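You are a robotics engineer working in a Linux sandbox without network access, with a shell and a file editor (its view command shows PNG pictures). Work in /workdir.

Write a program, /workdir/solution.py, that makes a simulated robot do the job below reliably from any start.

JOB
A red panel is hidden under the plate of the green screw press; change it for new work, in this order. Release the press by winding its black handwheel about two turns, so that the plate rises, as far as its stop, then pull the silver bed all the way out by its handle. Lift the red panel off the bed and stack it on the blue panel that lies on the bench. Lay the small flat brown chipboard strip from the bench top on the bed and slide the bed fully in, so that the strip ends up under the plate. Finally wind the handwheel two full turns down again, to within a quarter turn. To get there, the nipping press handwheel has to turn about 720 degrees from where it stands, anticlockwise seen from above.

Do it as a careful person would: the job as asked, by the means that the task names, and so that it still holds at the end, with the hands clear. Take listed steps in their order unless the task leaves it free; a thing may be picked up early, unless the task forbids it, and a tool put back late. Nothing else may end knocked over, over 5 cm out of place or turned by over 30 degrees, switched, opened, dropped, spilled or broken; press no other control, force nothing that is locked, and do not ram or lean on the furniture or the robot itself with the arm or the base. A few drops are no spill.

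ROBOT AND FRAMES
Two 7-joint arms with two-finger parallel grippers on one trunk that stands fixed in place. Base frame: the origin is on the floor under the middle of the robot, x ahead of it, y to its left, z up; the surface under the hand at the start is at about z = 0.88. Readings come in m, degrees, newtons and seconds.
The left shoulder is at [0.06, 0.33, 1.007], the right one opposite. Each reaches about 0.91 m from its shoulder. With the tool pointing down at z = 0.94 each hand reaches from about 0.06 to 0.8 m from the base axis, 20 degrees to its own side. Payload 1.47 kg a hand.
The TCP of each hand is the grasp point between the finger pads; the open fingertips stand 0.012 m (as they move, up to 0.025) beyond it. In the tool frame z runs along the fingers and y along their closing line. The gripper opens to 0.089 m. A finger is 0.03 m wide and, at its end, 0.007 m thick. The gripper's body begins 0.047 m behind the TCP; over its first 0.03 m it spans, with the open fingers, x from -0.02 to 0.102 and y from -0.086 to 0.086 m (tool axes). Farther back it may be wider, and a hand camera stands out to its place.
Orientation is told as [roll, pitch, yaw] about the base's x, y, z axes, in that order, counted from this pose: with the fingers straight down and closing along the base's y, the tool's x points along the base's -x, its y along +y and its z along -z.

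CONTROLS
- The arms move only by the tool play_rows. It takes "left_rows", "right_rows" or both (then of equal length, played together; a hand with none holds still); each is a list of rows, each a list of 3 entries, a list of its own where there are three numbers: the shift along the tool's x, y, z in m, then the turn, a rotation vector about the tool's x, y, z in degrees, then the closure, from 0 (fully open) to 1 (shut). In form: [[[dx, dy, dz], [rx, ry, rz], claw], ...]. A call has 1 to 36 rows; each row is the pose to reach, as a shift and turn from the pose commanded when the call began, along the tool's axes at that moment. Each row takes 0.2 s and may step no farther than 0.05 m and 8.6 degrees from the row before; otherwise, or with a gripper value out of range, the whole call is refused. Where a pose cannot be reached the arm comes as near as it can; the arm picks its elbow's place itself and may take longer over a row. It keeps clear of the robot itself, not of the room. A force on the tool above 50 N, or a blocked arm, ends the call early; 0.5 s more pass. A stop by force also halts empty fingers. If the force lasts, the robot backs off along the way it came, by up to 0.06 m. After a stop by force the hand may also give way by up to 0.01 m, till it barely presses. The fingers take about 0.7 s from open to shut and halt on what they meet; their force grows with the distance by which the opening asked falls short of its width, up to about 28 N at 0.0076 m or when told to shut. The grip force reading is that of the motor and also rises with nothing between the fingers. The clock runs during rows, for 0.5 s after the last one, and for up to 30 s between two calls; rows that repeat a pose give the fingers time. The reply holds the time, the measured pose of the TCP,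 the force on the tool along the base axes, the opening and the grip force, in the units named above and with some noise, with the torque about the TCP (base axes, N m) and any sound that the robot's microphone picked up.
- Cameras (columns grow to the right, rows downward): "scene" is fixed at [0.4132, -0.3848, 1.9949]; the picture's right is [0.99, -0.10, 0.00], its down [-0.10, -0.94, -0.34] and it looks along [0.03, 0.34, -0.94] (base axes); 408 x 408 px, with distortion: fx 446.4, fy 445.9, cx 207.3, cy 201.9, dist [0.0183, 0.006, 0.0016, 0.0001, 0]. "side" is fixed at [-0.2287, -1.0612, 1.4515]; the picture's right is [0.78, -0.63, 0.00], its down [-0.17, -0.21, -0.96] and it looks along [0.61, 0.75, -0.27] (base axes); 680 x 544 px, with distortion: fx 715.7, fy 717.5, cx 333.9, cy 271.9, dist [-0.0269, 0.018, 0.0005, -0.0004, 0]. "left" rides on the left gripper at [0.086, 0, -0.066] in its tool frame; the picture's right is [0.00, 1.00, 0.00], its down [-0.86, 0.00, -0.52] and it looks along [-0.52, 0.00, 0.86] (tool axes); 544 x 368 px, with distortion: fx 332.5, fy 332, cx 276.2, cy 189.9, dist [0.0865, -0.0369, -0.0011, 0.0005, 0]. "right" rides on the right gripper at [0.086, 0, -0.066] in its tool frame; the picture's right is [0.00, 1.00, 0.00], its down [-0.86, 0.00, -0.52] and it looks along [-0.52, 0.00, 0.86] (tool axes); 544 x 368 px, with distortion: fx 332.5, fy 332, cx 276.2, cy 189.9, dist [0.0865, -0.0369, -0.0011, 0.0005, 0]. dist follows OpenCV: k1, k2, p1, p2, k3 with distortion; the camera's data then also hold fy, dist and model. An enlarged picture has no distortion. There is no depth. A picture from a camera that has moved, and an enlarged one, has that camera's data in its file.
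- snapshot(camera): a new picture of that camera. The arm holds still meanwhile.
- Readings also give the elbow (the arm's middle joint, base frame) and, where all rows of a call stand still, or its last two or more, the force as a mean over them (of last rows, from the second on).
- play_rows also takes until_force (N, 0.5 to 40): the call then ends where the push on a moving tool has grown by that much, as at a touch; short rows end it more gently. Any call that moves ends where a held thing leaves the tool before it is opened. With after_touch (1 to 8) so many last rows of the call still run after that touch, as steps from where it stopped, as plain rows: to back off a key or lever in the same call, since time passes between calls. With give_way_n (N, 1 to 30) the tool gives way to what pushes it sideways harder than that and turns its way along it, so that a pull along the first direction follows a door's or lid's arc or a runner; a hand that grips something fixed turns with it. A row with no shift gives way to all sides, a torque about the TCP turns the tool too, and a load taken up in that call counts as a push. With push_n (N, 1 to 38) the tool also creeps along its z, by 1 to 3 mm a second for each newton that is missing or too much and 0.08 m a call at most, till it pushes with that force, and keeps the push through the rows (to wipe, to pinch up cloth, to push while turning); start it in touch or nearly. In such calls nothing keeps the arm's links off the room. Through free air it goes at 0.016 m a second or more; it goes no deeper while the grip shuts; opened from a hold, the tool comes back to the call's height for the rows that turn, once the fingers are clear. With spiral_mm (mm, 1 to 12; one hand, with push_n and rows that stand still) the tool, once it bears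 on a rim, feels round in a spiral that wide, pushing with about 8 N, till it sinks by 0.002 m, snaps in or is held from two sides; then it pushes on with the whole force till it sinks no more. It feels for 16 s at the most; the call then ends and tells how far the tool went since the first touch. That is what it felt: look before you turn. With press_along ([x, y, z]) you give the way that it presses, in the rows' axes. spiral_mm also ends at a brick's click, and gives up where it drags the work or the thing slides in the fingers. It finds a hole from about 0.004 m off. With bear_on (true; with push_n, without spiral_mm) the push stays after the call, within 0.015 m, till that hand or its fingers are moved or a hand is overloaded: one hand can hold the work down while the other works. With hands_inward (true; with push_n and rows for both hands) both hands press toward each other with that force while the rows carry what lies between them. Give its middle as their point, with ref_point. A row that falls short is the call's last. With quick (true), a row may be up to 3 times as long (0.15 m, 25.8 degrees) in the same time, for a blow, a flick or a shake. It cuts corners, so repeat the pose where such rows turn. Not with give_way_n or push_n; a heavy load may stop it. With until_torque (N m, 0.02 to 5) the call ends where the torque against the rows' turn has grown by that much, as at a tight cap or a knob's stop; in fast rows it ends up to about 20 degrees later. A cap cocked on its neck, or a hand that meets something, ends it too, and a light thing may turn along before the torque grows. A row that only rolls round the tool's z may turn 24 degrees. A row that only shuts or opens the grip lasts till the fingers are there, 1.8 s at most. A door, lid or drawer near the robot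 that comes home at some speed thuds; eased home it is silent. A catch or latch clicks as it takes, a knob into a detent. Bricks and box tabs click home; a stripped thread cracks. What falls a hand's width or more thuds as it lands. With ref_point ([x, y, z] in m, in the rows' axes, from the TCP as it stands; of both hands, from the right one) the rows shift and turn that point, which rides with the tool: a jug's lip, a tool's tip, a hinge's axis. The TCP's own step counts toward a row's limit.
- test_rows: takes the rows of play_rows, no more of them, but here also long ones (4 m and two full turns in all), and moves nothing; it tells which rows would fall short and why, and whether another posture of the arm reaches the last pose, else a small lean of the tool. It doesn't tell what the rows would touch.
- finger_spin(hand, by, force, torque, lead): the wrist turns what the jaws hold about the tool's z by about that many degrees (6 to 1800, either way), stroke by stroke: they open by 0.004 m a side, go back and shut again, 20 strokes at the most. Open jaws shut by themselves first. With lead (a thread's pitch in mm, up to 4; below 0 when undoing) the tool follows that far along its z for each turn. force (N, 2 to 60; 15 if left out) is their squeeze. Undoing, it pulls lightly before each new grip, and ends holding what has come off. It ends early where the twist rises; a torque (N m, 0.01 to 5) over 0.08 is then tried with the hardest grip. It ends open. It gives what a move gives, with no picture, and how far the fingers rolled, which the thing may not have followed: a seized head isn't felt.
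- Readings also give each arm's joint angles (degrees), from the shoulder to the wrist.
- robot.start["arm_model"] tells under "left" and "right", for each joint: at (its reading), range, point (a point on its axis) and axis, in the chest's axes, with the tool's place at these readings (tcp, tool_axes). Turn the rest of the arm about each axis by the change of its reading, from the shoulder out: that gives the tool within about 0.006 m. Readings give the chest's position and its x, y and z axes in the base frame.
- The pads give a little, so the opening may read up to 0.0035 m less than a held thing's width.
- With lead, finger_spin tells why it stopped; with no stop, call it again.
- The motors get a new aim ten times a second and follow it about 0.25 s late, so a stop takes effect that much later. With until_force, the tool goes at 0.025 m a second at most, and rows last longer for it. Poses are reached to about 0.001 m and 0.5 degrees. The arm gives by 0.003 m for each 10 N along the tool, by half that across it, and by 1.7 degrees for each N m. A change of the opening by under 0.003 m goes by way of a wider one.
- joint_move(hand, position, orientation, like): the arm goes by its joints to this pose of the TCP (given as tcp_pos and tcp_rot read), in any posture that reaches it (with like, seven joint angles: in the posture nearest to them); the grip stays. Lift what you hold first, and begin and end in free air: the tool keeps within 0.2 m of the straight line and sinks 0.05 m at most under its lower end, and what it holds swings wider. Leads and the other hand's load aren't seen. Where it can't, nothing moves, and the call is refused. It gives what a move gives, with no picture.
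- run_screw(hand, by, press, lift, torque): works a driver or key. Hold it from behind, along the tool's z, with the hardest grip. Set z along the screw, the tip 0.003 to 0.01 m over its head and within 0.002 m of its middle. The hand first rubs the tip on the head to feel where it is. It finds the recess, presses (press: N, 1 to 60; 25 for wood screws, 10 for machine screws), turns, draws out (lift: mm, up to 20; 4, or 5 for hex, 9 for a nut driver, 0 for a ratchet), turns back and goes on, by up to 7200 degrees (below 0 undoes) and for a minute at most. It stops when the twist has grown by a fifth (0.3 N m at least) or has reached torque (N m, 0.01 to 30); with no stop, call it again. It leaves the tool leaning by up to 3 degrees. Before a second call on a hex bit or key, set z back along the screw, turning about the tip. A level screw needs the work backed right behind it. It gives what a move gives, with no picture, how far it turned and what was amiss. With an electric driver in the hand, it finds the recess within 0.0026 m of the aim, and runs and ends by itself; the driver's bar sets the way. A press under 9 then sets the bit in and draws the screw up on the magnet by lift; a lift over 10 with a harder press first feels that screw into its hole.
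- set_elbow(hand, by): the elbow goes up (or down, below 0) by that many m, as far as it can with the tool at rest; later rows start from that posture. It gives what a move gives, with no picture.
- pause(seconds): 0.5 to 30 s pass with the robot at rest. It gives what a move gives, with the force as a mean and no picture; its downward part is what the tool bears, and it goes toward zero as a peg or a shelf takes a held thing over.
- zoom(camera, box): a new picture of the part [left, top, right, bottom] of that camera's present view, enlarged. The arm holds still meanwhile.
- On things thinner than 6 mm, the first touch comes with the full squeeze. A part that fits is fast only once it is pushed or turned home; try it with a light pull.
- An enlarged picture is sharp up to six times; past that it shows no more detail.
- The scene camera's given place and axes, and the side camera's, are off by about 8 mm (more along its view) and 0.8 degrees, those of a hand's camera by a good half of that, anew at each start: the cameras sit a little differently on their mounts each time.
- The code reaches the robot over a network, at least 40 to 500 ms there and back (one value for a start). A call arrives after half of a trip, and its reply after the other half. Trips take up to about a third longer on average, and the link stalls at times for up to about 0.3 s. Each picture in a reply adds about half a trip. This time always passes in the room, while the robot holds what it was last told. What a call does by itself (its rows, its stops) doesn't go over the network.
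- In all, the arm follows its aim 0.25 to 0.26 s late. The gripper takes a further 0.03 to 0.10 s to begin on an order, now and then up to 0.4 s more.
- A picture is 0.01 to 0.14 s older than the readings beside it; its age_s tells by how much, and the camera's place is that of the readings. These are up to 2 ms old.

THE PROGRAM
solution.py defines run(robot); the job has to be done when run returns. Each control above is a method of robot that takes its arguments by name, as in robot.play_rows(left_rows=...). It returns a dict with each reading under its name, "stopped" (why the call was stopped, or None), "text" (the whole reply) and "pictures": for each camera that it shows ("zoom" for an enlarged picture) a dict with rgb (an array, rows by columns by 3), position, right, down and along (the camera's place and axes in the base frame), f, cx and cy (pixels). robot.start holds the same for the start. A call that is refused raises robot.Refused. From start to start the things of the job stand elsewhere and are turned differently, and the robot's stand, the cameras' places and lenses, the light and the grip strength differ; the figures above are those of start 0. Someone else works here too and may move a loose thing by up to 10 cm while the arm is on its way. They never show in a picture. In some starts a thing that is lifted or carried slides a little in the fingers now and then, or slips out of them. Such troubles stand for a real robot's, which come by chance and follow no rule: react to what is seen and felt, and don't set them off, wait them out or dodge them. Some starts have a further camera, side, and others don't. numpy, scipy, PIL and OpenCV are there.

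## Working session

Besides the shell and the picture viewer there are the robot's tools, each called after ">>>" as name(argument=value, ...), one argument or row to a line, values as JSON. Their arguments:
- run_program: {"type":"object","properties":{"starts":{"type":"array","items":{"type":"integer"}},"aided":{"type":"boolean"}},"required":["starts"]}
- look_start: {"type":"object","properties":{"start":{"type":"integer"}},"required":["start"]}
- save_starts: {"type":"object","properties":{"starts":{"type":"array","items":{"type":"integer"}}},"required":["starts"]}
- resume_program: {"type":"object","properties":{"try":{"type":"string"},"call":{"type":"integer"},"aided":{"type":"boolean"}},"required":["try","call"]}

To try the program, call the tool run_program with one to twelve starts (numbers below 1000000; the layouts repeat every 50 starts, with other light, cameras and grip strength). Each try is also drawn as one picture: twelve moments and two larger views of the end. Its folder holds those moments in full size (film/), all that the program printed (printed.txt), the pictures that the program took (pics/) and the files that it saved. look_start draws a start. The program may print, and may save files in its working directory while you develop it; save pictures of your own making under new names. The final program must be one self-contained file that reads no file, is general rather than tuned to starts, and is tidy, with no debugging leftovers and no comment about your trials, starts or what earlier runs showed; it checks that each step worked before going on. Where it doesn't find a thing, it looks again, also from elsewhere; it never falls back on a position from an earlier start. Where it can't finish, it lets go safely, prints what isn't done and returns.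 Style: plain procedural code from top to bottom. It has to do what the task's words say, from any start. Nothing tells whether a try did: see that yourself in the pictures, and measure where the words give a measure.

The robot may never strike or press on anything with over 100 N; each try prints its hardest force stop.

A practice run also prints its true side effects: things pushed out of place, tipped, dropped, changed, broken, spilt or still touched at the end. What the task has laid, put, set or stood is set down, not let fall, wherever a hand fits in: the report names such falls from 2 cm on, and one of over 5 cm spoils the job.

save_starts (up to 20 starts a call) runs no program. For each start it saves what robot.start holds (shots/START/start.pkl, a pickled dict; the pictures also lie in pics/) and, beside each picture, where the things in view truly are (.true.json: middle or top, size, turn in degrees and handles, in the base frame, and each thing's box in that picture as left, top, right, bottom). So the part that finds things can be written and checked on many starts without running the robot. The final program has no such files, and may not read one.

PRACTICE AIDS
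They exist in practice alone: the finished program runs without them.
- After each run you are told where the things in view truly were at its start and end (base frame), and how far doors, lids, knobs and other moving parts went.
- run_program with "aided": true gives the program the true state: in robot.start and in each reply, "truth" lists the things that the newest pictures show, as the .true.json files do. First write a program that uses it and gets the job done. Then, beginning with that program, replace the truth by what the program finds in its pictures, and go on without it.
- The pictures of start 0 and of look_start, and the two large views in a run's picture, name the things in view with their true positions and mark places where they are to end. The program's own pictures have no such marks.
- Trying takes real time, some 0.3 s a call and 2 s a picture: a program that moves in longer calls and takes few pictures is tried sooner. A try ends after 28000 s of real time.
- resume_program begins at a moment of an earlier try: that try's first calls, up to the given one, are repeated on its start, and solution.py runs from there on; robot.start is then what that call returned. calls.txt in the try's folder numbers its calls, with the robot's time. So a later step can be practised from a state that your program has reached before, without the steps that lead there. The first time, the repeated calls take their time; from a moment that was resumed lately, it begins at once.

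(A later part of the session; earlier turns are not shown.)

```bash
cd /workdir; cat p1_motion.py p5_room.py
```

```text
"""Change the work in the nipping press: wind up, bed out, red panel onto the blue one, strip in, wind down."""
from itertools import islice

import cv2
import numpy as np
from scipy.ndimage import map_coordinates
from scipy.optimize import least_squares, linprog, minimize
from scipy.spatial.transform import Rotation

HANDS = ("left", "right")
SIDE = {"left": 1.0, "right": -1.0}
UP = np.array([0.0, 0.0, 1.0])
TOOL_DOWN = np.diag([-1.0, 1.0, -1.0])
FULL_OPENING = 0.089
BENCH_HEIGHT, BENCH_COLOUR = 0.88, np.log([200, 175, 138])

# The things of the job, in metres. Heights count from the bench, lengths from the press's screw toward its back.
PANEL = (0.16, 0.11, 0.010)
STRIP = (0.07, 0.03, 0.004)
WHEEL_RADIUS, WHEEL_HEIGHT = 0.10, 0.262
BED_HEIGHT, BED_FRONT, BED_HALF_WIDTH, BED_TRAVEL = 0.042, -0.15, 0.095, 0.15
HANDLE_BAR, HANDLE_HALF_WIDTH = -0.19, 0.045
PLATE_HALF, PLATE_HEIGHT, BASE_HEIGHT = (0.068, 0.09), 0.10, 0.03
NEIGHBOUR_CORNER, NEIGHBOUR_ACROSS = (-0.115, 0.24), 0.41  # the tall foil press that stands to the left

# What the program knows: the robot, its last reply, the poses commanded, and what the cameras have found.
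known = {}


class Trouble(Exception):
    """A step cannot be finished."""


# ---------------------------------------------------------------- geometry

def heading(degrees):
    return np.array([np.cos(np.radians(degrees)), np.sin(np.radians(degrees)), 0.0])


def about(axis, degrees):
    return Rotation.from_rotvec(np.asarray(axis, float) * np.radians(degrees)).as_matrix()


def wrap(degrees, period=360.0):
    return (degrees + period / 2) % period - period / 2


def tool_axes(yaw, lean=0.0):
    """Fingers down with the camera on the side `yaw`; with `lean` the fingers swing up toward that side."""
    along = heading(yaw) * np.sin(np.radians(lean)) - UP * np.cos(np.radians(lean))
    camera_side = heading(yaw) * np.cos(np.radians(lean)) + UP * np.sin(np.radians(lean))
    return np.column_stack([camera_side, np.cross(along, camera_side), along])


def angle_between(a, b):
    return np.degrees(Rotation.from_matrix(a.T @ b).magnitude())


def shifted(pose, by):
    return pose[0] + by, pose[1]


def drawn_back(pose, by):
    """The pose that lies this far back along the fingers."""
    return shifted(pose, -by * pose[1][:, 2])


# ---------------------------------------------------------------- arm model

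def arm_frames(hand, joints):
    """The tool's pose and each joint's point and axis at these joint angles."""
    model = known["arm_model"][hand]
    turn, shift = np.eye(3), known["chest"].copy()
    points, axes = [], []
    for point, axis, zero, angle in zip(model["point"], model["axis"], model["at"], joints):
        points.append(turn @ point + shift)
        axes.append(turn @ axis)
        step = cv2.Rodrigues(np.radians(angle - zero) * np.array(axis))[0]
        shift = shift + turn @ (point - step @ point)
        turn = turn @ step
    return turn @ model["tcp"] + shift, turn @ np.array(model["tool_axes"]).T, np.array(points), np.array(axes)


def shoulder(hand):
    return arm_frames(hand, np.zeros(7))[2][1]


def solve_arm(hand, pose, seed=None):
    """Joint angles for a pose, elbow up and well inside the joint ranges, or None where it is out of reach."""
    low, high = np.array(known["arm_model"][hand]["range"]).T + [[10], [-10]]
    low[3] = 32
    if seed is None:
        reach = pose[0] - 0.2 * pose[1][:, 2] - shoulder(hand)
        seed = [-SIDE[hand] * np.degrees(np.arctan2(reach[1], reach[0])), 15, 0, 85, 0, 50, 0]
    joints = np.array(seed, float)
    for count in range(60):
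        position, axes, joint_points, joint_axes = arm_frames(hand, joints)
        miss = np.r_[pose[0] - position, 0.3 * cv2.Rodrigues(pose[1] @ axes.T)[0].ravel()]
        if count > 10 and np.linalg.norm(miss) < 5e-4:
            return joints
        jacobian = np.vstack([np.cross(joint_axes, position - joint_points).T, 0.3 * joint_axes.T])
        inverse = jacobian.T @ np.linalg.inv(jacobian @ jacobian.T + 1e-4 * np.eye(6))
        step = np.degrees(inverse @ miss)
        if count < 20:
            step -= 0.3 * (np.eye(7) - inverse @ jacobian)[:, 2] * joints[2]
        joints = np.clip(joints + step * min(1.0, 15 / max(np.abs(step).max(), 1e-9)), low, high)
    return None


# ---------------------------------------------------------------- moving

def measured(hand):
    reply = known["reply"]
    axes = Rotation.from_euler("xyz", reply[hand + "_tcp_rot"], degrees=True).as_matrix() @ TOOL_DOWN
    return np.array(reply[hand + "_tcp_pos"]), axes


def force(hand):
    reply = known["reply"]
    return np.array(reply.get(hand + "_mean force", reply[hand + "_wrist_force"]))


def opening(hand):
    return known["reply"][hand + "_gripper_width"]


def settle(hands=HANDS):
    """Let the arms come to rest and take their measured poses as the commanded ones."""
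    known["reply"] = known["robot"].pause(seconds=0.5)
    for hand in hands:
        known["aim"][hand] = measured(hand)


def nearest_on(route, position):
    """The pose along a route that lies nearest to this position."""
    poses = [(place, end[1]) for start, end in zip(route, route[1:]) for place in np.linspace(start[0], end[0], 30)]
    return min(poses, key=lambda pose: np.linalg.norm(pose[0] - position))


def play(routes, step=0.045, turn=8.3, **options):
    """Lead the hands through their routes together; returns why the motion ended early, or None.

    A route is a list of poses (position, axes); a third entry sets the opening from there on.
    """
    rows = {hand: [] for hand in routes}
    last = {hand: known["aim"][hand] for hand in routes}
    width = {hand: known["width"][hand] for hand in routes}
    for goals in zip(*routes.values()):
        count = 1
        for hand, goal in zip(routes, goals):
            count = max(count, np.linalg.norm(goal[0] - last[hand][0]) / step,
                        angle_between(goal[1], last[hand][1]) / turn)
        count = int(np.ceil(count - 1e-6))
        for hand, goal in zip(routes, goals):
            position, axes = last[hand]
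            swing = Rotation.from_matrix(axes.T @ goal[1]).as_rotvec()
            width[hand] = goal[2] if len(goal) > 2 else width[hand]
            for part in np.arange(1, count + 1) / count:
                rows[hand].append((position + part * (goal[0] - position),
                                   axes @ Rotation.from_rotvec(part * swing).as_matrix(), width[hand]))
            last[hand] = goal[:2]
    for first in range(0, len(next(iter(rows.values()))), 36):
        batch = {hand: rows[hand][first:first + 36] for hand in routes}
        arguments = {}
        for hand in routes:
            origin, axes = known["aim"][hand]
            arguments[hand + "_rows"] = [
                [(axes.T @ (p - origin)).tolist(), Rotation.from_matrix(axes.T @ r).as_rotvec(degrees=True).tolist(),
                 float(np.clip(1 - w / FULL_OPENING, 0, 1))] for p, r, w in batch[hand]]
        reply = known["reply"] = known["robot"].play_rows(**arguments, **options)
        ended = reply["stopped"] or ("out of reach" if "out of reach" in reply["text"] else None)
        for hand in routes:
            if "on the row's line" in reply["text"]:
                known["aim"][hand] = nearest_on([known["aim"][hand]] + batch[hand], measured(hand)[0])
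            else:
                known["aim"][hand] = measured(hand) if ended else batch[hand][-1][:2]
            known["width"][hand] = batch[hand][-1][2]
            if ended and len({row[2] for row in batch[hand]}) > 1:
                known["width"][hand] = opening(hand)
        if ended:
            return ended
    return None


def travel(routes, **options):
    """A motion through free air, which has to arrive."""
    ended = play(routes, **options)
    if ended:
        raise Trouble("a hand did not get through: " + ended)


def set_opening(hand, width):
    play({hand: [(*known["aim"][hand], width)]})


def repose(hand, pose):
    """Take the arm by its joints to a pose high over the bench, in its regular posture."""
    joints = solve_arm(hand, pose)
    if joints is None:
        raise Trouble("the %s arm does not reach its place" % hand)
    angles = Rotation.from_matrix(pose[1] @ TOOL_DOWN).as_euler("xyz", degrees=True)
    known["reply"] = known["robot"].joint_move(hand=hand, position=pose[0].tolist(), orientation=angles.tolist(),
                                               like=joints.tolist())
    known["aim"][hand] = measured(hand)


def straighten(hands):
    """Where an arm has drifted out of its regular posture, take it back there, with the hand in its place."""
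    for hand in hands:
        regular = solve_arm(hand, known["aim"][hand])
        if regular is not None and np.abs(regular - known["reply"][hand + "_joint angles"]).max() > 40:
            repose(hand, known["aim"][hand])


def rest_pose(hand):
    return np.array([0.42, 0.30 * SIDE[hand], 1.22]), tool_axes(0, 25)


def wake(robot):
    start = robot.start
    known.clear()
    known.update(robot=robot, reply=start, arm_model=start["arm_model"], chest=np.array(start["chest position"]))
    known["aim"] = {hand: measured(hand) for hand in HANDS}
    known["width"] = {hand: opening(hand) for hand in HANDS}
    known["mount"] = {hand: np.zeros(6) for hand in HANDS}
    known["balance"] = {hand: np.ones(3) for hand in HANDS}
    known.update(bench=BENCH_HEIGHT, pulled=0.0, wound=0.0)


# ---------------------------------------------------------------- room for the hands

def fingertip(width):
    """How far the fingertips stand beyond the TCP at this opening."""
    return np.sqrt(0.055 ** 2 - (width / 2 - 0.009) ** 2) - 0.030


def hand_points(pose, width):
    """Points all over the outside of a hand: fingers, knuckles, body, wrist and camera."""
    half = width / 2
    slices = [(0, 0.015, half + 0.007, fingertip(width)), (0, 0.016, half + 0.012, 0.005),
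              (0, 0.018, half + 0.024, -0.015), (0, 0.02, half + 0.04, -0.035), (0, 0.02, half + 0.04, -0.07),
              (-0.01, 0.05, 0.05, -0.11), (0, 0.04, 0.04, -0.16), (0, 0.04, 0.04, -0.21), (0, 0.045, 0.045, -0.26),
              (0.084, 0.02, 0.02, -0.047), (0.084, 0.02, 0.02, -0.09)]
    points = [[x + i * half_x, j * half_y, z]
              for x, half_x, half_y, z in slices for i in (-1, 0, 1) for j in (-1, 0, 1)]
    return pose[0] + np.array(points) @ pose[1].T


def edge_points(thing):
    """Points round the lower edge of a flat thing."""
    points = outline(thing["size"], 0.01)[0]
    return thing["middle"] + np.c_[points, np.full(len(points), -thing["size"][2])] @ about(UP, thing["yaw"]).T


def beyond(points, thing):
    """How far each point lies outside the thing's outline, seen from above; below 0 inside it."""
    local = ((points - thing["middle"]) @ about(UP, thing["yaw"]))[..., :2]
    return (np.abs(local) - np.array(thing["size"][:2]) / 2).max(-1)


def press_room(points, pulled):
    """The least distance of these points from the press, with its bed `pulled` out, and from what stands beside it."""
    along, across, height = press_axes(points)
    blocks = [(BED_FRONT - pulled, BED_HALF_WIDTH, BED_HEIGHT),
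              (HANDLE_BAR - pulled - 0.006, HANDLE_HALF_WIDTH + 0.006, BED_HEIGHT + 0.006),
              (BED_FRONT, np.inf, BASE_HEIGHT), (-PLATE_HALF[0], np.inf, PLATE_HEIGHT), (-0.04, np.inf, np.inf)]
    gaps = [[front - along, np.abs(across) - half_width, height - top] for front, half_width, top in blocks]
    gaps.append([HANDLE_BAR - 0.006 - along, np.abs(across - NEIGHBOUR_ACROSS) - HANDLE_HALF_WIDTH - 0.006,
                 height - BED_HEIGHT - 0.006])
    gaps.append([NEIGHBOUR_CORNER[0] - along, NEIGHBOUR_CORNER[1] - across, 0 * height])
    gaps.append([np.hypot(along, across) - WHEEL_RADIUS - 0.012, WHEEL_HEIGHT - 0.01 - height, 0 * height])
    return np.linalg.norm(np.maximum(gaps, 0), axis=1).min()


def at_ease(poses):
    """Whether the arms reach these poses with bent elbows and wrists, clear of each other."""
    limbs = []
    for hand, pose in poses.items():
        joints = solve_arm(hand, pose)
        if joints is None or joints[3] < 48 or joints[5] < 18 or abs(joints[6]) > 135:
            return False
        points = arm_frames(hand, joints)[2][[1, 3, 5, 6]]
        limbs.append(np.linspace(points[:-1], points[1:], 6).reshape(-1, 3))
    return len(limbs) == 1 or np.linalg.norm(limbs[0][:, None] - limbs[1], axis=-1).min() > 0.15


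def carry_stages(start, goal, turn, pulled, low, hands_at):
    """The way of a carried thing, as (middle, degrees turned), from just over `start` to just over `goal`.

    It comes straight away from the press, is turned where there is room, and goes straight in again. It keeps `low`
    over the bench and rises only to cross the bed. `hands_at` gives the points of the hands at a stage.
    """
    def at_height(middle, height):
        return np.r_[middle[:2], known["bench"] + height + start["size"][2]]

    high = BED_HEIGHT + 0.013
    legs = []
    for thing in (start, goal):
        leg = []
        for back in np.arange(0, 0.2, 0.015):
            leg.append(at_height(thing["middle"] - back * heading(known["press"][2]), high if on_bed(thing) else low))
            if press_axes(leg[-1])[0] < -0.25 and (on_bed(thing) or press_room(
                    edge_points(dict(thing, middle=leg[-1])), pulled) > 0.012):
                break
        legs.append(leg)
    count = int(max(np.linalg.norm(legs[0][-1] - legs[1][-1]) / 0.015, abs(turn) / 3)) + 3
    places, turns = np.linspace(legs[0][-1], legs[1][-1], count), np.linspace(0, turn, count)
    blocked = []
    for place, turned in zip(places, turns):
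        middle = at_height(place, low)
        body = edge_points(dict(start, middle=middle, yaw=start["yaw"] + turned))
        blocked.append(press_room(np.vstack([body, hands_at(middle, turned)]), pulled) < 0.012)
    heights = np.where(np.convolve(blocked, np.ones(3), "same") > 0, high, low + 0.008)
    return ([(middle, 0.0) for middle in legs[0]] + list(zip(map(at_height, places, heights), turns))
            + [(middle, turn) for middle in legs[1][::-1]])


def free_places(size, others):
    """Places on the bare front of the bench for a thing of this size, clear of the press and of `others`."""
    for along in np.arange(-0.44, -0.26, 0.025):
        for across in np.arange(-0.5, 0.51, 0.025):
            middle = on_press(along, across, size[2])
            if known["bare_room"](middle)[0] > size[1] / 2 + 0.012 and all(
                    beyond(middle, known[kind]) > size[1] / 2 + 0.03 for kind in others if kind in known):
                yield middle
```

```bash
cd /workdir; cat p4_press.py p8_run.py
```

```text
# ---------------------------------------------------------------- first look

def rest(hands=HANDS):
    """Raise the hands straight up and take them to their resting places, open; by their joints where need be."""
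    routes = {}
    for hand in hands:
        position, axes = known["aim"][hand]
        routes[hand] = [(np.r_[position[:2], max(position[2], known["bench"] + 0.12)], axes),
                        (*rest_pose(hand), FULL_OPENING)]
    ended = play(routes)
    if ended and min(known["aim"][hand][0][2] for hand in hands) < known["bench"] + 0.1:
        raise Trouble("a hand cannot be raised: " + ended)
    for hand in hands if ended else []:
        repose(hand, rest_pose(hand))
    straighten(hands)


def survey():
    """Look over the bench with both hand cameras, calibrate them, and find the press."""
    pictures = known["robot"].start["pictures"]
    views = [as_view(hand, pictures[hand]) for hand in HANDS if hand in pictures]
    for hand in HANDS:
        repose(hand, rest_pose(hand))
    for hand in HANDS:
        views.append(look(hand))
        balance_white(views[-1])
    first_of_press = len(views)
    for sideways, turned in ((0.0, 0), (0.07, 10), (-0.07, -10)):
        for (x, y, z), yaw, lean in (((0.53, 0.17, 1.31), 12, 62), ((0.46, 0.17, 1.11), 15, 45)):
            travel({hand: [(np.array([x, y * SIDE[hand] + sideways, z]), tool_axes(turned - yaw * SIDE[hand], lean),
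                            FULL_OPENING)] for hand in HANDS})
            views += [look(hand) for hand in HANDS]
        if calibrate(views) >= 60:
            known["press"] = find_press(views[first_of_press:])
            if known["press"] is not None:
                return views
    raise Trouble("the press was not found")


def seek(*kinds):
    """Look over the bench for the loose things, from further places as long as one of `kinds` is not plainly seen."""
    views, found, wanted = [], {}, ("blue", "red", "strip")
    for along, y, height, lean in ((-0.30, 0.21, 0.33, 22), (-0.37, 0.15, 0.24, 25), (-0.30, 0.37, 0.27, 15),
                                   (-0.27, 0.13, 0.20, 15)):
        x, _, z = on_press(along, 0, height)
        travel({hand: [(np.array([x, y * SIDE[hand], z]), tool_axes(0, lean), FULL_OPENING)] for hand in HANDS})
        settle()
        if not views:
            straighten(HANDS)
        views += [look(hand) for hand in HANDS]
        for kind in wanted:
            found[kind] = find_lying(kind, views)
            if found[kind] and (kind in kinds or certainty(found[kind]) > SEEN_PLAINLY):
                known[kind] = found[kind]
        wanted = [kind for kind in kinds if not found[kind] or certainty(found[kind]) <= SEEN_PLAINLY]
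        if not wanted:
            break
    known.update(bare_room=bare_room(views), views=views)
    return found


# ---------------------------------------------------------------- the handwheel

def wheel_hands():
    """The hand that turns the wheel, which is the one from the farther shoulder, and the hand that watches."""
    return HANDS if known["press"][1] < -0.005 else HANDS[::-1]


def rim_pose(angle, clear=0.0):
    """The hand, level, with the rim between its fingers at this angle from the front, or `clear` outside it.

    It points straight at the press, not along its arm, so that the wrist stays well bent all through a stroke.
    """
    side = SIDE[wheel_hands()[0]]
    radius = WHEEL_RADIUS + 0.002 + clear
    position = on_press(-radius * np.cos(np.radians(angle)), -radius * np.sin(np.radians(angle)), WHEEL_HEIGHT)
    yaw = known["press"][2] + 2 * side + 0.1 * angle
    return position, np.column_stack([heading(yaw - 90 * side), -side * UP, heading(yaw)])


def wheel_standby(angle=0.0):
    return shifted(rim_pose(angle, 0.1), 0.04 * UP)


def watch_pose(aside=0.0):
    side = SIDE[wheel_hands()[1]]
    return on_press(-0.25, side * (0.16 + aside), 0.45), tool_axes(known["press"][2] - side * (31 + 150 * aside), 80)


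def read_wheel():
    """Bring the count of how far the wheel has been turned up to date, from where its peg is seen."""
    hand = wheel_hands()[1]
    for aside in (0.0, 0.05, -0.05):
        if np.linalg.norm(known["aim"][hand][0] - watch_pose(aside)[0]) > 0.01:
            travel({hand: [(*watch_pose(aside), FULL_OPENING)]})
        peg = find_peg(look(hand))
        if peg is not None:
            known["wound"] += wrap(peg - known.get("peg", peg))
            known["peg"] = peg
            return
    raise Trouble("the handwheel's peg is not to be seen")


def angle_on_rim(hand):
    offset = on_press(0, 0, 0) - known["aim"][hand][0]
    return wrap(np.degrees(np.arctan2(offset[1], offset[0])) - known["press"][2])


def off_rim(hand):
    """The route by which the hand opens and draws straight out from the wheel."""
    position, axes = known["aim"][hand]
    if np.linalg.norm(position - on_press(0, 0, WHEEL_HEIGHT)) > WHEEL_RADIUS + 0.045:
        return []
    return [(position, axes, 0.045), (rim_pose(angle_on_rim(hand), 0.055)[0], axes)]


def leave_rim(hand):
    travel({hand: off_rim(hand) + [wheel_standby(angle_on_rim(hand)), wheel_standby()]})
    settle()


def take_rim(hand, angle, width):
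    route, now = off_rim(hand), angle_on_rim(hand)
    route += [rim_pose(part, 0.055) for part in np.linspace(now, angle, int(abs(angle - now) / 15) + 2)[1:]]
    route += [rim_pose(angle, 0.025), rim_pose(angle, 0.008), rim_pose(angle), (*rim_pose(angle), width)]
    return play({hand: route}) is None and 0.012 < opening(hand) < 0.024


def feel_for_stop(hand, last):
    """Turn the held wheel slowly on, up to the angle `last`; True where it is held up twice at the same place."""
    set_opening(hand, 0.006)
    while last - angle_on_rim(hand) > 3:
        begun = angle_on_rim(hand)
        ended = play({hand: [rim_pose(angle) for angle in np.arange(begun + 2, last + 0.1, 2.0)]}, until_force=14)
        if not ended or "force" not in ended:
            return False
        if angle_on_rim(hand) - begun < 2.5:
            return True
    return False


def wind(goal, to_stop):
    """Turn the wheel by its rim, stroke by stroke, to `goal` degrees anticlockwise of where it first stood.

    With `to_stop` it is eased against its stop, which is to come at about that angle.
    The strokes keep to the front of the wheel, where the lower finger is clear of the press's crossbar. The grip is
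    light, so that the rim can swivel in it, and is made firmer only where the wheel does not follow.
    """
    hand, watcher = wheel_hands()
    way = 1 if to_stop else -1
    first, last = -40 * way, 40 * way
    rest()
    travel({watcher: [(*watch_pose(), FULL_OPENING)], hand: [(*wheel_standby(), 0.045)]})
    straighten([hand])
    read_wheel()
    at_stop, idle, width = False, 0, 0.0148
    while not (at_stop if to_stop else way * (goal - known["wound"]) < 8):
        before = known["wound"]
        remaining = way * (goal - before)
        if idle == 4 or remaining < -120:
            raise Trouble("the handwheel does not turn as it should")
        start = first
        if abs(wrap(known["peg"] - start)) < 33:
            start = known["peg"] + 33 * way
        span = float(np.clip(remaining - 10 * to_stop, 0, way * (last - start)))
        if take_rim(hand, start, width):
            angles = start + way * np.linspace(0, span, int(span / 12) + 2)[1:]
            ended = play({hand: [rim_pose(angle) for angle in angles]}) if span > 0 else None
            if to_stop and not ended:
                at_stop = feel_for_stop(hand, min(last, start + span + 36))
            if ended or known["reply"][hand + "_joint angles"][5] < 28:
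                leave_rim(hand)
                straighten([hand])
        read_wheel()
        at_stop = at_stop and way * (goal - known["wound"]) < 45
        gained = way * (known["wound"] - before)
        idle = idle + 1 if gained < 4 else 0
        if gained < span / 2:
            width = max(width - 0.001, 0.011)
    leave_rim(hand)
    read_wheel()
    if abs(goal - known["wound"]) > (120 if to_stop else 30):
        raise Trouble("the handwheel did not stay where it was turned to")
    rest()


# ---------------------------------------------------------------- the bed

def handle_pose(pulled):
    """A hand from above with the bar of the bed's handle between its fingers."""
    yaw = known["press"][2]
    axes = about(heading(yaw + 90), -12) @ tool_axes(yaw + 90)
    return on_press(HANDLE_BAR - pulled, 0, BED_HEIGHT) - 0.009 * axes[:, 2], axes


def read_bed(hand="right"):
    """See how far the bed is out, from over its handle."""
    for aside in (0.0, 0.05, -0.05):
        position, axes = handle_pose(known["pulled"])
        travel({hand: [(position + [-0.04, aside, 0.14], axes, 0.07)]})
        pulled = find_bed([look(hand)])
        if pulled is not None:
            known["pulled"] = pulled
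            return pulled
    raise Trouble("the bed's handle is not to be seen")


def slide_bed(goal, hand="right"):
    """Slide the bed by its handle till it is `goal` out; at either end it is eased against its stop."""
    to_stop = goal in (0.0, BED_TRAVEL)
    rest()
    for _ in range(4):
        pulled = read_bed(hand)
        way = np.sign(goal - pulled) if not to_stop else (1 if goal else -1)
        travel({hand: [(*shifted(handle_pose(pulled), 0.03 * UP), 0.032)]})
        arrived = False
        if not play({hand: [handle_pose(pulled)]}, step=0.005, until_force=8):
            set_opening(hand, 0.0)
            if 0.005 < opening(hand) < 0.016:
                near = goal - way * 0.01 * to_stop
                arrived = way * (near - pulled) <= 0 or not play({hand: [handle_pose(near)]}, step=0.015)
                if arrived and to_stop:
                    arrived = bool(play({hand: [handle_pose(goal + way * 0.012)]}, step=0.001, until_force=14))
        position, axes = known["aim"][hand]
        known["pulled"] = (handle_pose(0)[0] - position) @ heading(known["press"][2])
        travel({hand: [(position, axes, 0.032), (position + 0.04 * UP, axes)]})
        if abs(read_bed(hand) - goal) < 0.005 and arrived:
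            known["pulled"] = goal if to_stop else known["pulled"]
            return
    raise Trouble("the bed does not slide to where it should")



# ---------------------------------------------------------------- the job

def let_go():
    """Open both hands where they are, draw them back and bring them to rest."""
    settle()
    for hand in HANDS:
        pose, width = known["aim"][hand], min(opening(hand) + 0.02, FULL_OPENING)
        play({hand: [(*pose, width)] * 3 + [drawn_back(pose, 0.06)]}, step=0.005, until_force=15)
    settle()
    rest()


def open_press():
    wind(720, to_stop=True)
    known["open at"] = known["wound"]


def pull_bed_out():
    seek("blue", "strip")
    clear_strip()
    slide_bed(BED_TRAVEL)


def push_bed_in():
    """Slide the bed home, and make sure that the strip has gone under the plate with it."""
    for _ in range(3):
        slide_bed(0.0)
        strip = seek()["strip"]
        if strip is None or certainty(strip) < SEEN_PLAINLY:
            return
        if np.linalg.norm(strip["middle"] - on_press(-0.1, 0, 0)) > 0.25:
            return
        if on_bed(strip) and press_axes(edge_points(strip))[0].min() > -PLATE_HALF[0]:
            return
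        lay_strip()
    raise Trouble("the strip does not go under the plate")


def close_press():
    wind(known["open at"] - 720, to_stop=False)


def check_stack():
    """Look at the stack once more, and put it right where it has been shifted meanwhile."""
    red = seek("red")["red"]
    if red is None or not is_stacked(red, known["blue"], 0.02) or stray_blue() > 0.2:
        stack_red()
    rest()


def run(robot):
    wake(robot)
    steps = [("find the press", survey),
             ("wind the plate up to its stop", open_press),
             ("pull the bed out", pull_bed_out),
             ("stack the red panel on the blue one", stack_red),
             ("lay the strip on the bed", lay_strip),
             ("slide the bed in", push_bed_in),
             ("wind the handwheel two turns down", close_press),
             ("see that the red panel is still on the blue one", check_stack)]
    setbacks = 0
    while steps and setbacks < 4:
        try:
            steps[0][1]()
            steps.pop(0)
        except (Trouble, robot.Refused, ValueError) as trouble:
            print("Setback while trying to %s: %s" % (steps[0][0], trouble))
            setbacks += 1
            try:
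                let_go()
            except (Trouble, robot.Refused) as trouble:
                print("The hands could not be drawn back: %s" % trouble)
                break
    print("Not done: " + "; ".join(name for name, _ in steps) if steps else "The job is done.")
```

```bash
cd /workdir; cat p6_panel.py p7_strip.py
```

```text
# ---------------------------------------------------------------- the red panel, carried between two hands

EDGE_OPENING = 0.03
EDGE_CLEAR, EDGE_SQUEEZE = 0.006, -0.012


def edge_poses(middle, line, hold, gap, slope=(0.0, 0.0)):
    """Both hands at opposite edges of a panel, each `gap` outside it with the pad of its outer finger.

    `middle` is that of the panel's top face, `line` the heading from the right hand to the left one, and
    `hold` tells the panel's span along that line and how far each hand leans outward.
    """
    poses = {}
    for hand in HANDS:
        outward, camera_side = SIDE[hand] * heading(line), heading(line - 90)
        sin, cos = np.sin(np.radians(hold[hand])), np.cos(np.radians(hold[hand]))
        along = -sin * outward - cos * UP
        height = 0.002 + 0.007 * sin - PANEL[2] + hold["span"] / 2 * outward[:2] @ slope
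        contact = middle + (hold["span"] / 2 + gap) * outward + height * UP
        position = contact - EDGE_OPENING / 2 * (cos * outward - sin * UP) - fingertip(EDGE_OPENING) * along
        poses[hand] = position, np.column_stack([camera_side, np.cross(along, camera_side), along])
    return poses


def line_of(panel, span):
    return (panel["yaw"] + (0 if span == PANEL[0] else 90)) % 180


def edge_hands(middle, line, hold, gap):
    return np.vstack([hand_points(pose, EDGE_OPENING) for pose in edge_poses(middle, line, hold, gap).values()])


def can_hold(panel, hold, pulled):
    """Whether both hands can come down to this panel's edges."""
    line = line_of(panel, hold["span"])
    points = np.vstack([edge_hands(panel["middle"] + rise * UP, line, hold, EDGE_CLEAR) for rise in (0.005, 0.045)])
    return (25 < line < 155 and press_room(points, pulled) > 0.005
            and at_ease(edge_poses(panel["middle"], line, hold, 0)))


def holds(panel):
    """The ways to hold a panel, the most natural first."""
    spans = sorted(PANEL[:2], key=lambda span: abs(line_of(panel, span) - 90))
    return [dict(span=span, left=left, right=right)
            for left, right in ((20, 20), (32, 20), (20, 32), (42, 20)) for span in spans]


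def plan_carry(panel, goal, pulled, choices):
    """One of these holds and the stages by which it takes the panel to `goal`, or None."""
    for hold in choices:
        if can_hold(panel, hold, pulled) and can_hold(goal, hold, pulled):
            line = line_of(panel, hold["span"])

            def hands_at(middle, turned):
                return edge_hands(middle, line + turned, hold, 0)

            low = PANEL[2] + 0.005 + PANEL[0] / 2 * np.hypot(*panel["slope"])
            stages = carry_stages(panel, goal, line_of(goal, hold["span"]) - line, pulled, low, hands_at)
            if press_room(np.vstack([hands_at(*stage) for stage in stages]), pulled) > 0.005 and all(
                    at_ease(edge_poses(middle, line + turned, hold, 0)) for middle, turned in stages[5::6]):
                return dict(hold=hold, stages=stages, goal=goal)
    return None


def plan_parking(panel, goal, pulled, final_hold):
    """A carry to a free place on the bench, from which `final_hold` takes the panel to `goal` with the bed `pulled`."""
    first_holds = [hold for hold in holds(panel) if can_hold(panel, hold, known["pulled"])]
    places = [dict(panel, middle=middle, yaw=yaw) for middle in free_places(PANEL, ("blue", "strip"))
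              for yaw in (45, 55, 70, 90, 110, 125, 135)]
    places.sort(key=lambda place: abs(place["middle"][1]) + 0.3 * np.linalg.norm(place["middle"] - goal["middle"])
                + abs(line_of(place, final_hold["span"]) - 90) / 1000)

    def suits(place):
        points = edge_points(place)
        return (abs(line_of(place, final_hold["span"]) - 90) < 50 and known["bare_room"](points).min() > 0.012
                and press_room(points, known["pulled"]) > 0.02
                and all(beyond(points, known[kind]).min() > 0.025 for kind in ("blue", "strip") if kind in known)
                and can_hold(place, final_hold, pulled)
                and any(can_hold(place, hold, known["pulled"]) for hold in first_holds))

    for place in islice(filter(suits, places if first_holds else []), 10):
        plan = plan_carry(panel, place, known["pulled"], first_holds)
        if plan and plan_carry(place, goal, pulled, [final_hold]):
            return plan
    return None


def is_stacked(red, blue, within):
    return not on_bed(red) and np.linalg.norm((red["middle"] - blue["middle"])[:2]) < within


def next_move(red, blue):
    """What brings the red panel nearer to lying squarely on the blue one: a plan for a carry, or a place for the bed.

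    Where the hands cannot lay it squarely they lay it askew; None where that cannot be bettered.
    """
    stacked = is_stacked(red, blue, 0.012)
    for askew in (0,) if stacked else (0, 15, -15, 30, -30, 45, -45):
        goal = dict(blue, middle=blue["middle"] + PANEL[2] * UP, yaw=blue["yaw"] + askew)
        options = [(pulled, hold) for pulled in (known["pulled"], 0.09, 0.05, 0.025, 0.012, 0.0)
                   if pulled <= known["pulled"] for hold in holds(goal) if can_hold(goal, hold, pulled)]
        for pulled, hold in options:
            plan = plan_carry(red, goal, pulled, [hold])
            if plan and pulled == known["pulled"]:
                return plan
            if plan and not on_bed(red):
                return max(pulled - 0.006, 0.0)
        for pulled, hold in [] if stacked else options[:4]:
            plan = plan_parking(red, goal, pulled, hold)
            if plan:
                return plan
    if not stacked:
        raise Trouble("the hands find no way to bring the red panel onto the blue one")
    return None


def squeezing(line):
    return min(SIDE[hand] * force(hand) @ heading(line) for hand in HANDS)


def both(*stages):
    return {hand: [poses[hand] for poses in stages] for hand in HANDS}


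def let_go_of_panel(line):
    """Part the hands along their line and raise them."""
    apart = {hand: shifted(known["aim"][hand], SIDE[hand] * (EDGE_CLEAR - EDGE_SQUEEZE) * heading(line))
             for hand in HANDS}
    play(both(apart), step=0.005)
    travel(both({hand: shifted(apart[hand], 0.045 * UP) for hand in HANDS}), step=0.02)


def resting(red, margin):
    """The red panel with the height and slope at which the blue one, taken `margin` larger, would hold it up."""
    if on_bed(red):
        return red
    spots = plane_grid(red["middle"][:2] - 0.1, red["middle"][:2] + 0.1, 0.0, 0.003)
    spots = spots[beyond(spots, red) < 0]
    support = known["bench"] + PANEL[2] * (beyond(spots, known["blue"]) < margin)
    levers = np.c_[np.ones(len(spots)), (spots - red["middle"])[:, :2]]
    floor, *slope = linprog([1, 0, 0], -levers, -support, bounds=(None, None)).x
    return dict(red, middle=np.r_[red["middle"][:2], floor + PANEL[2]], slope=slope)


def carry_panel(panel, plan):
    """Take the panel between both hands and set it down at the plan's goal, or earlier where it does not hold."""
    hold = plan["hold"]
    over = edge_poses(panel["middle"] + 0.045 * UP, line_of(panel, hold["span"]), hold, EDGE_CLEAR)
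    travel({hand: [(*shifted(over[hand], 0.05 * (UP - heading(known["press"][2]))), EDGE_OPENING), over[hand]]
            for hand in HANDS}, step=0.03, turn=6)
    settle()
    views = [look(hand) for hand in HANDS]
    panel = best_fit([find_again("red", views, resting(panel, margin)) for margin in (0.0, -0.008, 0.008)])
    plan = panel and plan_carry(panel, plan["goal"], known["pulled"], [hold])
    if not plan:
        return
    line = line_of(panel, hold["span"])
    beside = edge_poses(panel["middle"], line, hold, EDGE_CLEAR, panel["slope"])
    if play(both({hand: shifted(beside[hand], 0.012 * UP) for hand in HANDS}), step=0.005, until_force=6):
        travel(both(over))
        return
    squeezed = edge_poses(panel["middle"], line, hold, EDGE_SQUEEZE, panel["slope"])
    for hand in HANDS:
        if play({hand: [shifted(beside[hand], -0.004 * UP)]}, step=0.002, until_force=3):
            rise = max(known["aim"][hand][0][2] + 0.003 - beside[hand][0][2], -0.001)
            if rise > PANEL[2] - 0.003:
                travel(both(over))
                return
            beside[hand], squeezed[hand] = shifted(beside[hand], rise * UP), shifted(squeezed[hand], rise * UP)
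    play(both(beside, squeezed, squeezed, squeezed), step=0.003)
    held = squeezing(line) > 6
    stages = plan["stages"]
    for part in (stages[:1], stages[1:]):
        if held:
            ended = play(both(*[edge_poses(middle, line + turned, hold, EDGE_SQUEEZE) for middle, turned in part]),
                         step=0.018 if len(part) > 1 else 0.005, turn=3.5)
            held = not ended and squeezing(line + part[-1][1]) > 5
    camera_side = known["aim"]["left"][1][:, 0]
    line = np.degrees(np.arctan2(camera_side[1], camera_side[0])) + 90
    if squeezing(line) > 3:
        sag = np.mean([known["aim"][hand][0] - measured(hand)[0] for hand in HANDS], 0) * [1, 1, 0]
        play(both({hand: shifted(known["aim"][hand], sag) for hand in HANDS}))
        lowest = edge_poses(np.r_[0, 0, known["bench"] + PANEL[2] - 0.004], line, hold, 0)["left"][0][2]
        down = (lowest - known["aim"]["left"][0][2]) * UP
        play(both({hand: shifted(known["aim"][hand], down) for hand in HANDS}), step=0.002, until_force=5)
    let_go_of_panel(line)


def stray_blue():
    """The share of the blue panel that is seen outside the place where it is thought to lie."""
    cell = 0.004
    grid = plane_grid((0.12, -0.7), (0.78, 0.7), known["bench"] + PANEL[2], cell)
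    blue = mean_of_seen([likeness("blue", view, grid) for view in known["views"]], otherwise=0) > 0.6
    outside = beyond(grid, known["blue"])
    return np.sum(blue & (outside > 0.006) & (outside < 0.12)) * cell ** 2 / (PANEL[0] * PANEL[1])


def uncover_blue(red):
    """A carry that takes the red panel off the blue one, so that this can be seen."""
    for hold in holds(red):
        plan = can_hold(red, hold, known["pulled"]) and plan_parking(red, red, known["pulled"], hold)
        if plan:
            return plan
    raise Trouble("there is no free place for the red panel")


def stack_red():
    """Lift the red panel off the bed and stack it squarely on the blue one, by way of the bench where need be."""
    for attempt in range(10):
        found = seek("red")
        if "blue" not in known or (stray_blue() > 0.04 and not found["blue"]):
            found = seek("red", "blue")
        red, blue = found["red"], known.get("blue")
        if red is None or blue is None:
            raise Trouble("the %s panel is not to be seen" % ("blue" if red else "red"))
        if stray_blue() > 0.04 and not on_bed(red) and beyond(edge_points(red), blue).min() < 0:
            move = uncover_blue(red)
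        elif is_stacked(red, blue, 0.006 + 0.0015 * attempt) and abs(wrap(red["yaw"] - blue["yaw"], 180)) < 5 + attempt:
            return
        else:
            move = next_move(red, blue)
        if move is None:
            return
        if isinstance(move, dict):
            carry_panel(red, move)
        else:
            slide_bed(move)
    raise Trouble("the red panel does not come to lie on the blue one")


# ---------------------------------------------------------------- the chipboard strip

STRIP_CLEAR = 0.007


def strip_pose(middle, grip, turned=0.0):
    """The hand round a strip whose top face has this middle, its fingertips level with the strip's underside.

    Near the press the hand leans back, out of the way of the handwheel.
    """
    yaw = grip["yaw"] + turned
    offset = grip["slide"] * heading(yaw) + (fingertip(grip["span"]) - STRIP[2]) * UP
    near = ramp(press_axes(middle)[0], -0.18, -0.155) * over_bed(middle) * (middle[2] > known["bench"] + BED_HEIGHT)
    lean = about(heading(known["press"][2] + 90), -7 * near)
    return middle + lean @ offset, lean @ tool_axes(yaw)


def panel_room(points):
    """The least distance of these points from the panels that lie on the bench, taken as a stack."""
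    low = points[points[:, 2] < known["bench"] + 2 * PANEL[2] + 0.004]
    panels = [known[kind] for kind in ("blue", "red") if kind in known and not on_bed(known[kind])]
    return min([beyond(low, panel).min(initial=np.inf) for panel in panels], default=np.inf)


def hand_room(pose, width, pulled, strip):
    """The least room that a hand has on its way down to this pose at the strip."""
    points = np.vstack([hand_points(drawn_back(pose, by), width) for by in (0.002, 0.045, 0.09)])
    on_bench = floor_of(strip) < known["bench"] + PANEL[2] / 2
    return min(press_room(points + 0.006 * on_bed(strip) * UP, pulled), panel_room(points) if on_bench else np.inf)


def strip_grips(strip, pulled, margin=0.003, spans=STRIP[1:2], hands=HANDS):
    """The ways to take the strip with the bed `pulled` out, with room for the hand, the most natural first."""
    for hand in sorted(hands, key=lambda hand: -SIDE[hand] * strip["middle"][1]):
        natural = -20 * SIDE[hand]
        for span in spans:
            yaw = natural + wrap(strip["yaw"] + (0 if span == STRIP[1] else 90) - natural, 180)
            for slide in (0.0, 0.012, -0.012, 0.022, -0.022) if span == STRIP[1] else (0.0,):
                for grip in [dict(hand=hand, span=span, slide=slide, yaw=way) for way in (yaw, wrap(yaw + 180))]:
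                    pose = strip_pose(strip["middle"], grip)
                    if (abs(grip["yaw"]) < 160 and hand_room(pose, span + 2 * STRIP_CLEAR, pulled, strip) > margin
                            and at_ease({hand: pose})):
                        yield grip


def strip_grip(strip, pulled, **options):
    return next(strip_grips(strip, pulled, **options), None)


def hover(hand, pose, width):
    """Bring one hand to rest over a pose, with the other one out of its way, and take its picture."""
    other = HANDS[hand == "left"]
    over = drawn_back(pose, 0.09)
    before = shifted(over, 0.04 * UP - 0.05 * heading(known["press"][2]))
    travel({hand: [(*before, width), over], other: [rest_pose(other)] * 2}, step=0.035, turn=7)
    settle()
    return look(hand)


def touch_down(hand, pose):
    """Lower the hand till it touches; how far above the pose that happened."""
    if not play({hand: [shifted(pose, 0.01 * UP)]}, step=0.005, until_force=5):
        play({hand: [shifted(pose, -0.006 * UP)]}, step=0.0015, until_force=3)
    return known["aim"][hand][0][2] - pose[0][2]


def draw_back(hand, width):
    """Open the hand to this width and draw it back along its fingers."""
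    pose = shifted(known["aim"][hand], 0.001 * UP)
    travel({hand: [(*pose, width)] * 3 + [drawn_back(pose, 0.05)]}, step=0.015)


def strip_route(strip, grip, place):
    """The poses that take the held strip to just over `place`; onto the bed it comes crosswise and from the side."""
    goal = dict(strip, middle=place)
    turn, last = 0.0, []
    if on_bed(goal):
        turn = np.copysign(90, grip["yaw"]) + known["press"][2] - grip["yaw"]
    if on_bed(goal) and not on_bed(strip):
        goal["middle"] = on_press(-0.255, np.copysign(0.11, press_axes(strip["middle"])[1]), BED_HEIGHT + STRIP[2])
        last = [(place + 0.013 * UP, turn)]
    stages = carry_stages(strip, goal, turn, known["pulled"], 2 * PANEL[2] + 0.006,
                          lambda middle, turned: hand_points(strip_pose(middle, grip, turned), grip["span"]))
    return [strip_pose(middle, grip, turned) for middle, turned in stages + last]


def carry_strip(strip, grip, place):
    """Pick the strip up and set it down with its middle at `place`; where the hand is held up, it is put back."""
    hand, span, yaw = grip["hand"], grip["span"], grip["yaw"]
    width = span + 2 * STRIP_CLEAR

    def held():
        return abs(opening(hand) - span) < 0.005

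    strip = find_again("strip", [hover(hand, strip_pose(strip["middle"], grip), width)], strip)
    grips = strip_grips(strip, known["pulled"], 0.001, [span], [hand]) if strip else []
    grip = next((grip for grip in grips if abs(grip["yaw"] - yaw) < 30), None)
    if not grip:
        return
    pose = strip_pose(strip["middle"], grip)
    travel({hand: [drawn_back(pose, 0.09), drawn_back(pose, 0.025)]}, step=0.02)
    if touch_down(hand, pose) < 0.0035:
        travel({hand: [(*shifted(known["aim"][hand], 0.001 * UP), width)]})
        set_opening(hand, span - 0.012)
        poses = strip_route(strip, grip, place)
        if held():
            play({hand: poses[:1]}, step=0.007)
        if held() and play({hand: poses[1:]}, step=0.02, turn=5) and held():
            reached = np.argmin([np.linalg.norm(stage[0] - known["aim"][hand][0]) for stage in poses])
            play({hand: poses[reached::-1]}, step=0.02, turn=5)
        if held():
            position, axes = known["aim"][hand]
            floor = known["bench"] + BED_HEIGHT * over_bed(position)
            touch_down(hand, (np.r_[position[:2], floor + fingertip(span)], axes))
    draw_back(hand, width)


def fingertip_pose(spot, yaw, lean):
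    """The shut hand with the lowest part of its fingertips on this spot, leaning back from the press."""
    axes = about(heading(known["press"][2] + 90), -lean) @ tool_axes(yaw)
    points = hand_points((np.zeros(3), axes), 0.0)
    return spot - points[points[:, 2] < points[:, 2].min() + 0.001].mean(0), axes


def draw_out_strip(strip):
    """Slide the strip under a fingertip out of a corner where the fingers cannot get round it."""
    hand = HANDS[int(strip["middle"][1] < 0)]
    spots = [strip["middle"] + along * heading(strip["yaw"]) + across * heading(strip["yaw"] + 90)
             for along in np.linspace(-0.028, 0.028, 9) for across in (-0.008, 0.0, 0.008)]
    ways = [(yaw, 0) for yaw in range(-90, 91, 15)] + [(known["press"][2] - 90 * SIDE[hand], lean) for lean in (20, 35)]
    options = [(fingertip_pose(spot, *way), np.linalg.norm(spot - strip["middle"])) for spot in spots for way in ways]
    pose, _ = max(options,
                  key=lambda option: min(hand_room(option[0], 0, known["pulled"], strip), 0.012) - 0.1 * option[1])
    for shift in [length * heading(known["press"][2] + way) for length in (0.04, 0.07, 0.1)
                  for way in (180, 150, 210, 120, 240, 90, 270)]:
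        moved = [dict(strip, middle=strip["middle"] + part * shift) for part in (0.3, 0.6, 1.0)]
        if strip_grip(moved[-1], known["pulled"], margin=0.008) and all(
                panel_room(edge_points(thing)) > 0 and
                hand_room(shifted(pose, thing["middle"] - strip["middle"]), 0, known["pulled"], strip) > 0.003
                for thing in moved):
            seen = find_again("strip", [hover(hand, pose, 0.0)], strip)
            if seen and touch_down(hand, shifted(pose, seen["middle"] - strip["middle"])) < 0.004:
                pressed = shifted(known["aim"][hand], -0.002 * UP)
                play({hand: [pressed, shifted(pressed, shift)]}, step=0.005)
            draw_back(hand, 0.0)
            return
    raise Trouble("the fingers cannot get at the strip")


def laying_hands():
    """The hands that reach the middle of the bed when it is out."""
    place = on_press(-BED_TRAVEL, 0, BED_HEIGHT + STRIP[2])
    return [hand for hand in HANDS
            if at_ease({hand: strip_pose(place, dict(span=STRIP[1], slide=0.0, yaw=-90 * SIDE[hand]))})]


def move_strip_aside(strip):
    """Bring the strip to a free place on the bench, from where a hand can take it to the bed."""
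    grip = strip_grip(strip, known["pulled"], spans=STRIP[1::-1])
    if grip:
        hands = laying_hands()
        for place in sorted(free_places(STRIP, ("blue", "red")),
                            key=lambda place: np.linalg.norm(place - on_press(-0.265, 0.38, 0))):
            if (strip_grip(dict(strip, middle=place), BED_TRAVEL, margin=0.025, hands=hands)
                    and at_ease({grip["hand"]: strip_pose(place, grip)})):
                return carry_strip(strip, grip, place)
    return draw_out_strip(strip)


def clear_strip():
    """See to it that the strip lies where the fingers get round it with the bed out."""
    for _ in range(7):
        strip = seek("strip")["strip"]
        if strip is None:
            raise Trouble("the strip is not to be seen")
        if strip_grip(strip, BED_TRAVEL, margin=0.006):
            return
        move_strip_aside(strip)
    raise Trouble("the strip does not get to a free place")


def lay_strip():
    """Lay the strip on the middle of the bed, where the plate will be over it."""
    for _ in range(8):
        if known["pulled"] < BED_TRAVEL - 0.005:
            slide_bed(BED_TRAVEL)
        place = on_press(-known["pulled"], 0, BED_HEIGHT + STRIP[2])
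        strip = seek("strip")["strip"]
        if strip and on_bed(strip) and np.linalg.norm(strip["middle"] - place) < 0.028:
            return
        grip = strip and strip_grip(strip, known["pulled"], hands=laying_hands())
        if grip:
            carry_strip(strip, grip, place)
        elif strip and (on_bed(strip) or strip_grip(strip, known["pulled"], spans=STRIP[1::-1])):
            move_strip_aside(strip)
        else:
            slide_bed(0.015)
            clear_strip()
    raise Trouble("the strip does not come to lie on the bed")
```

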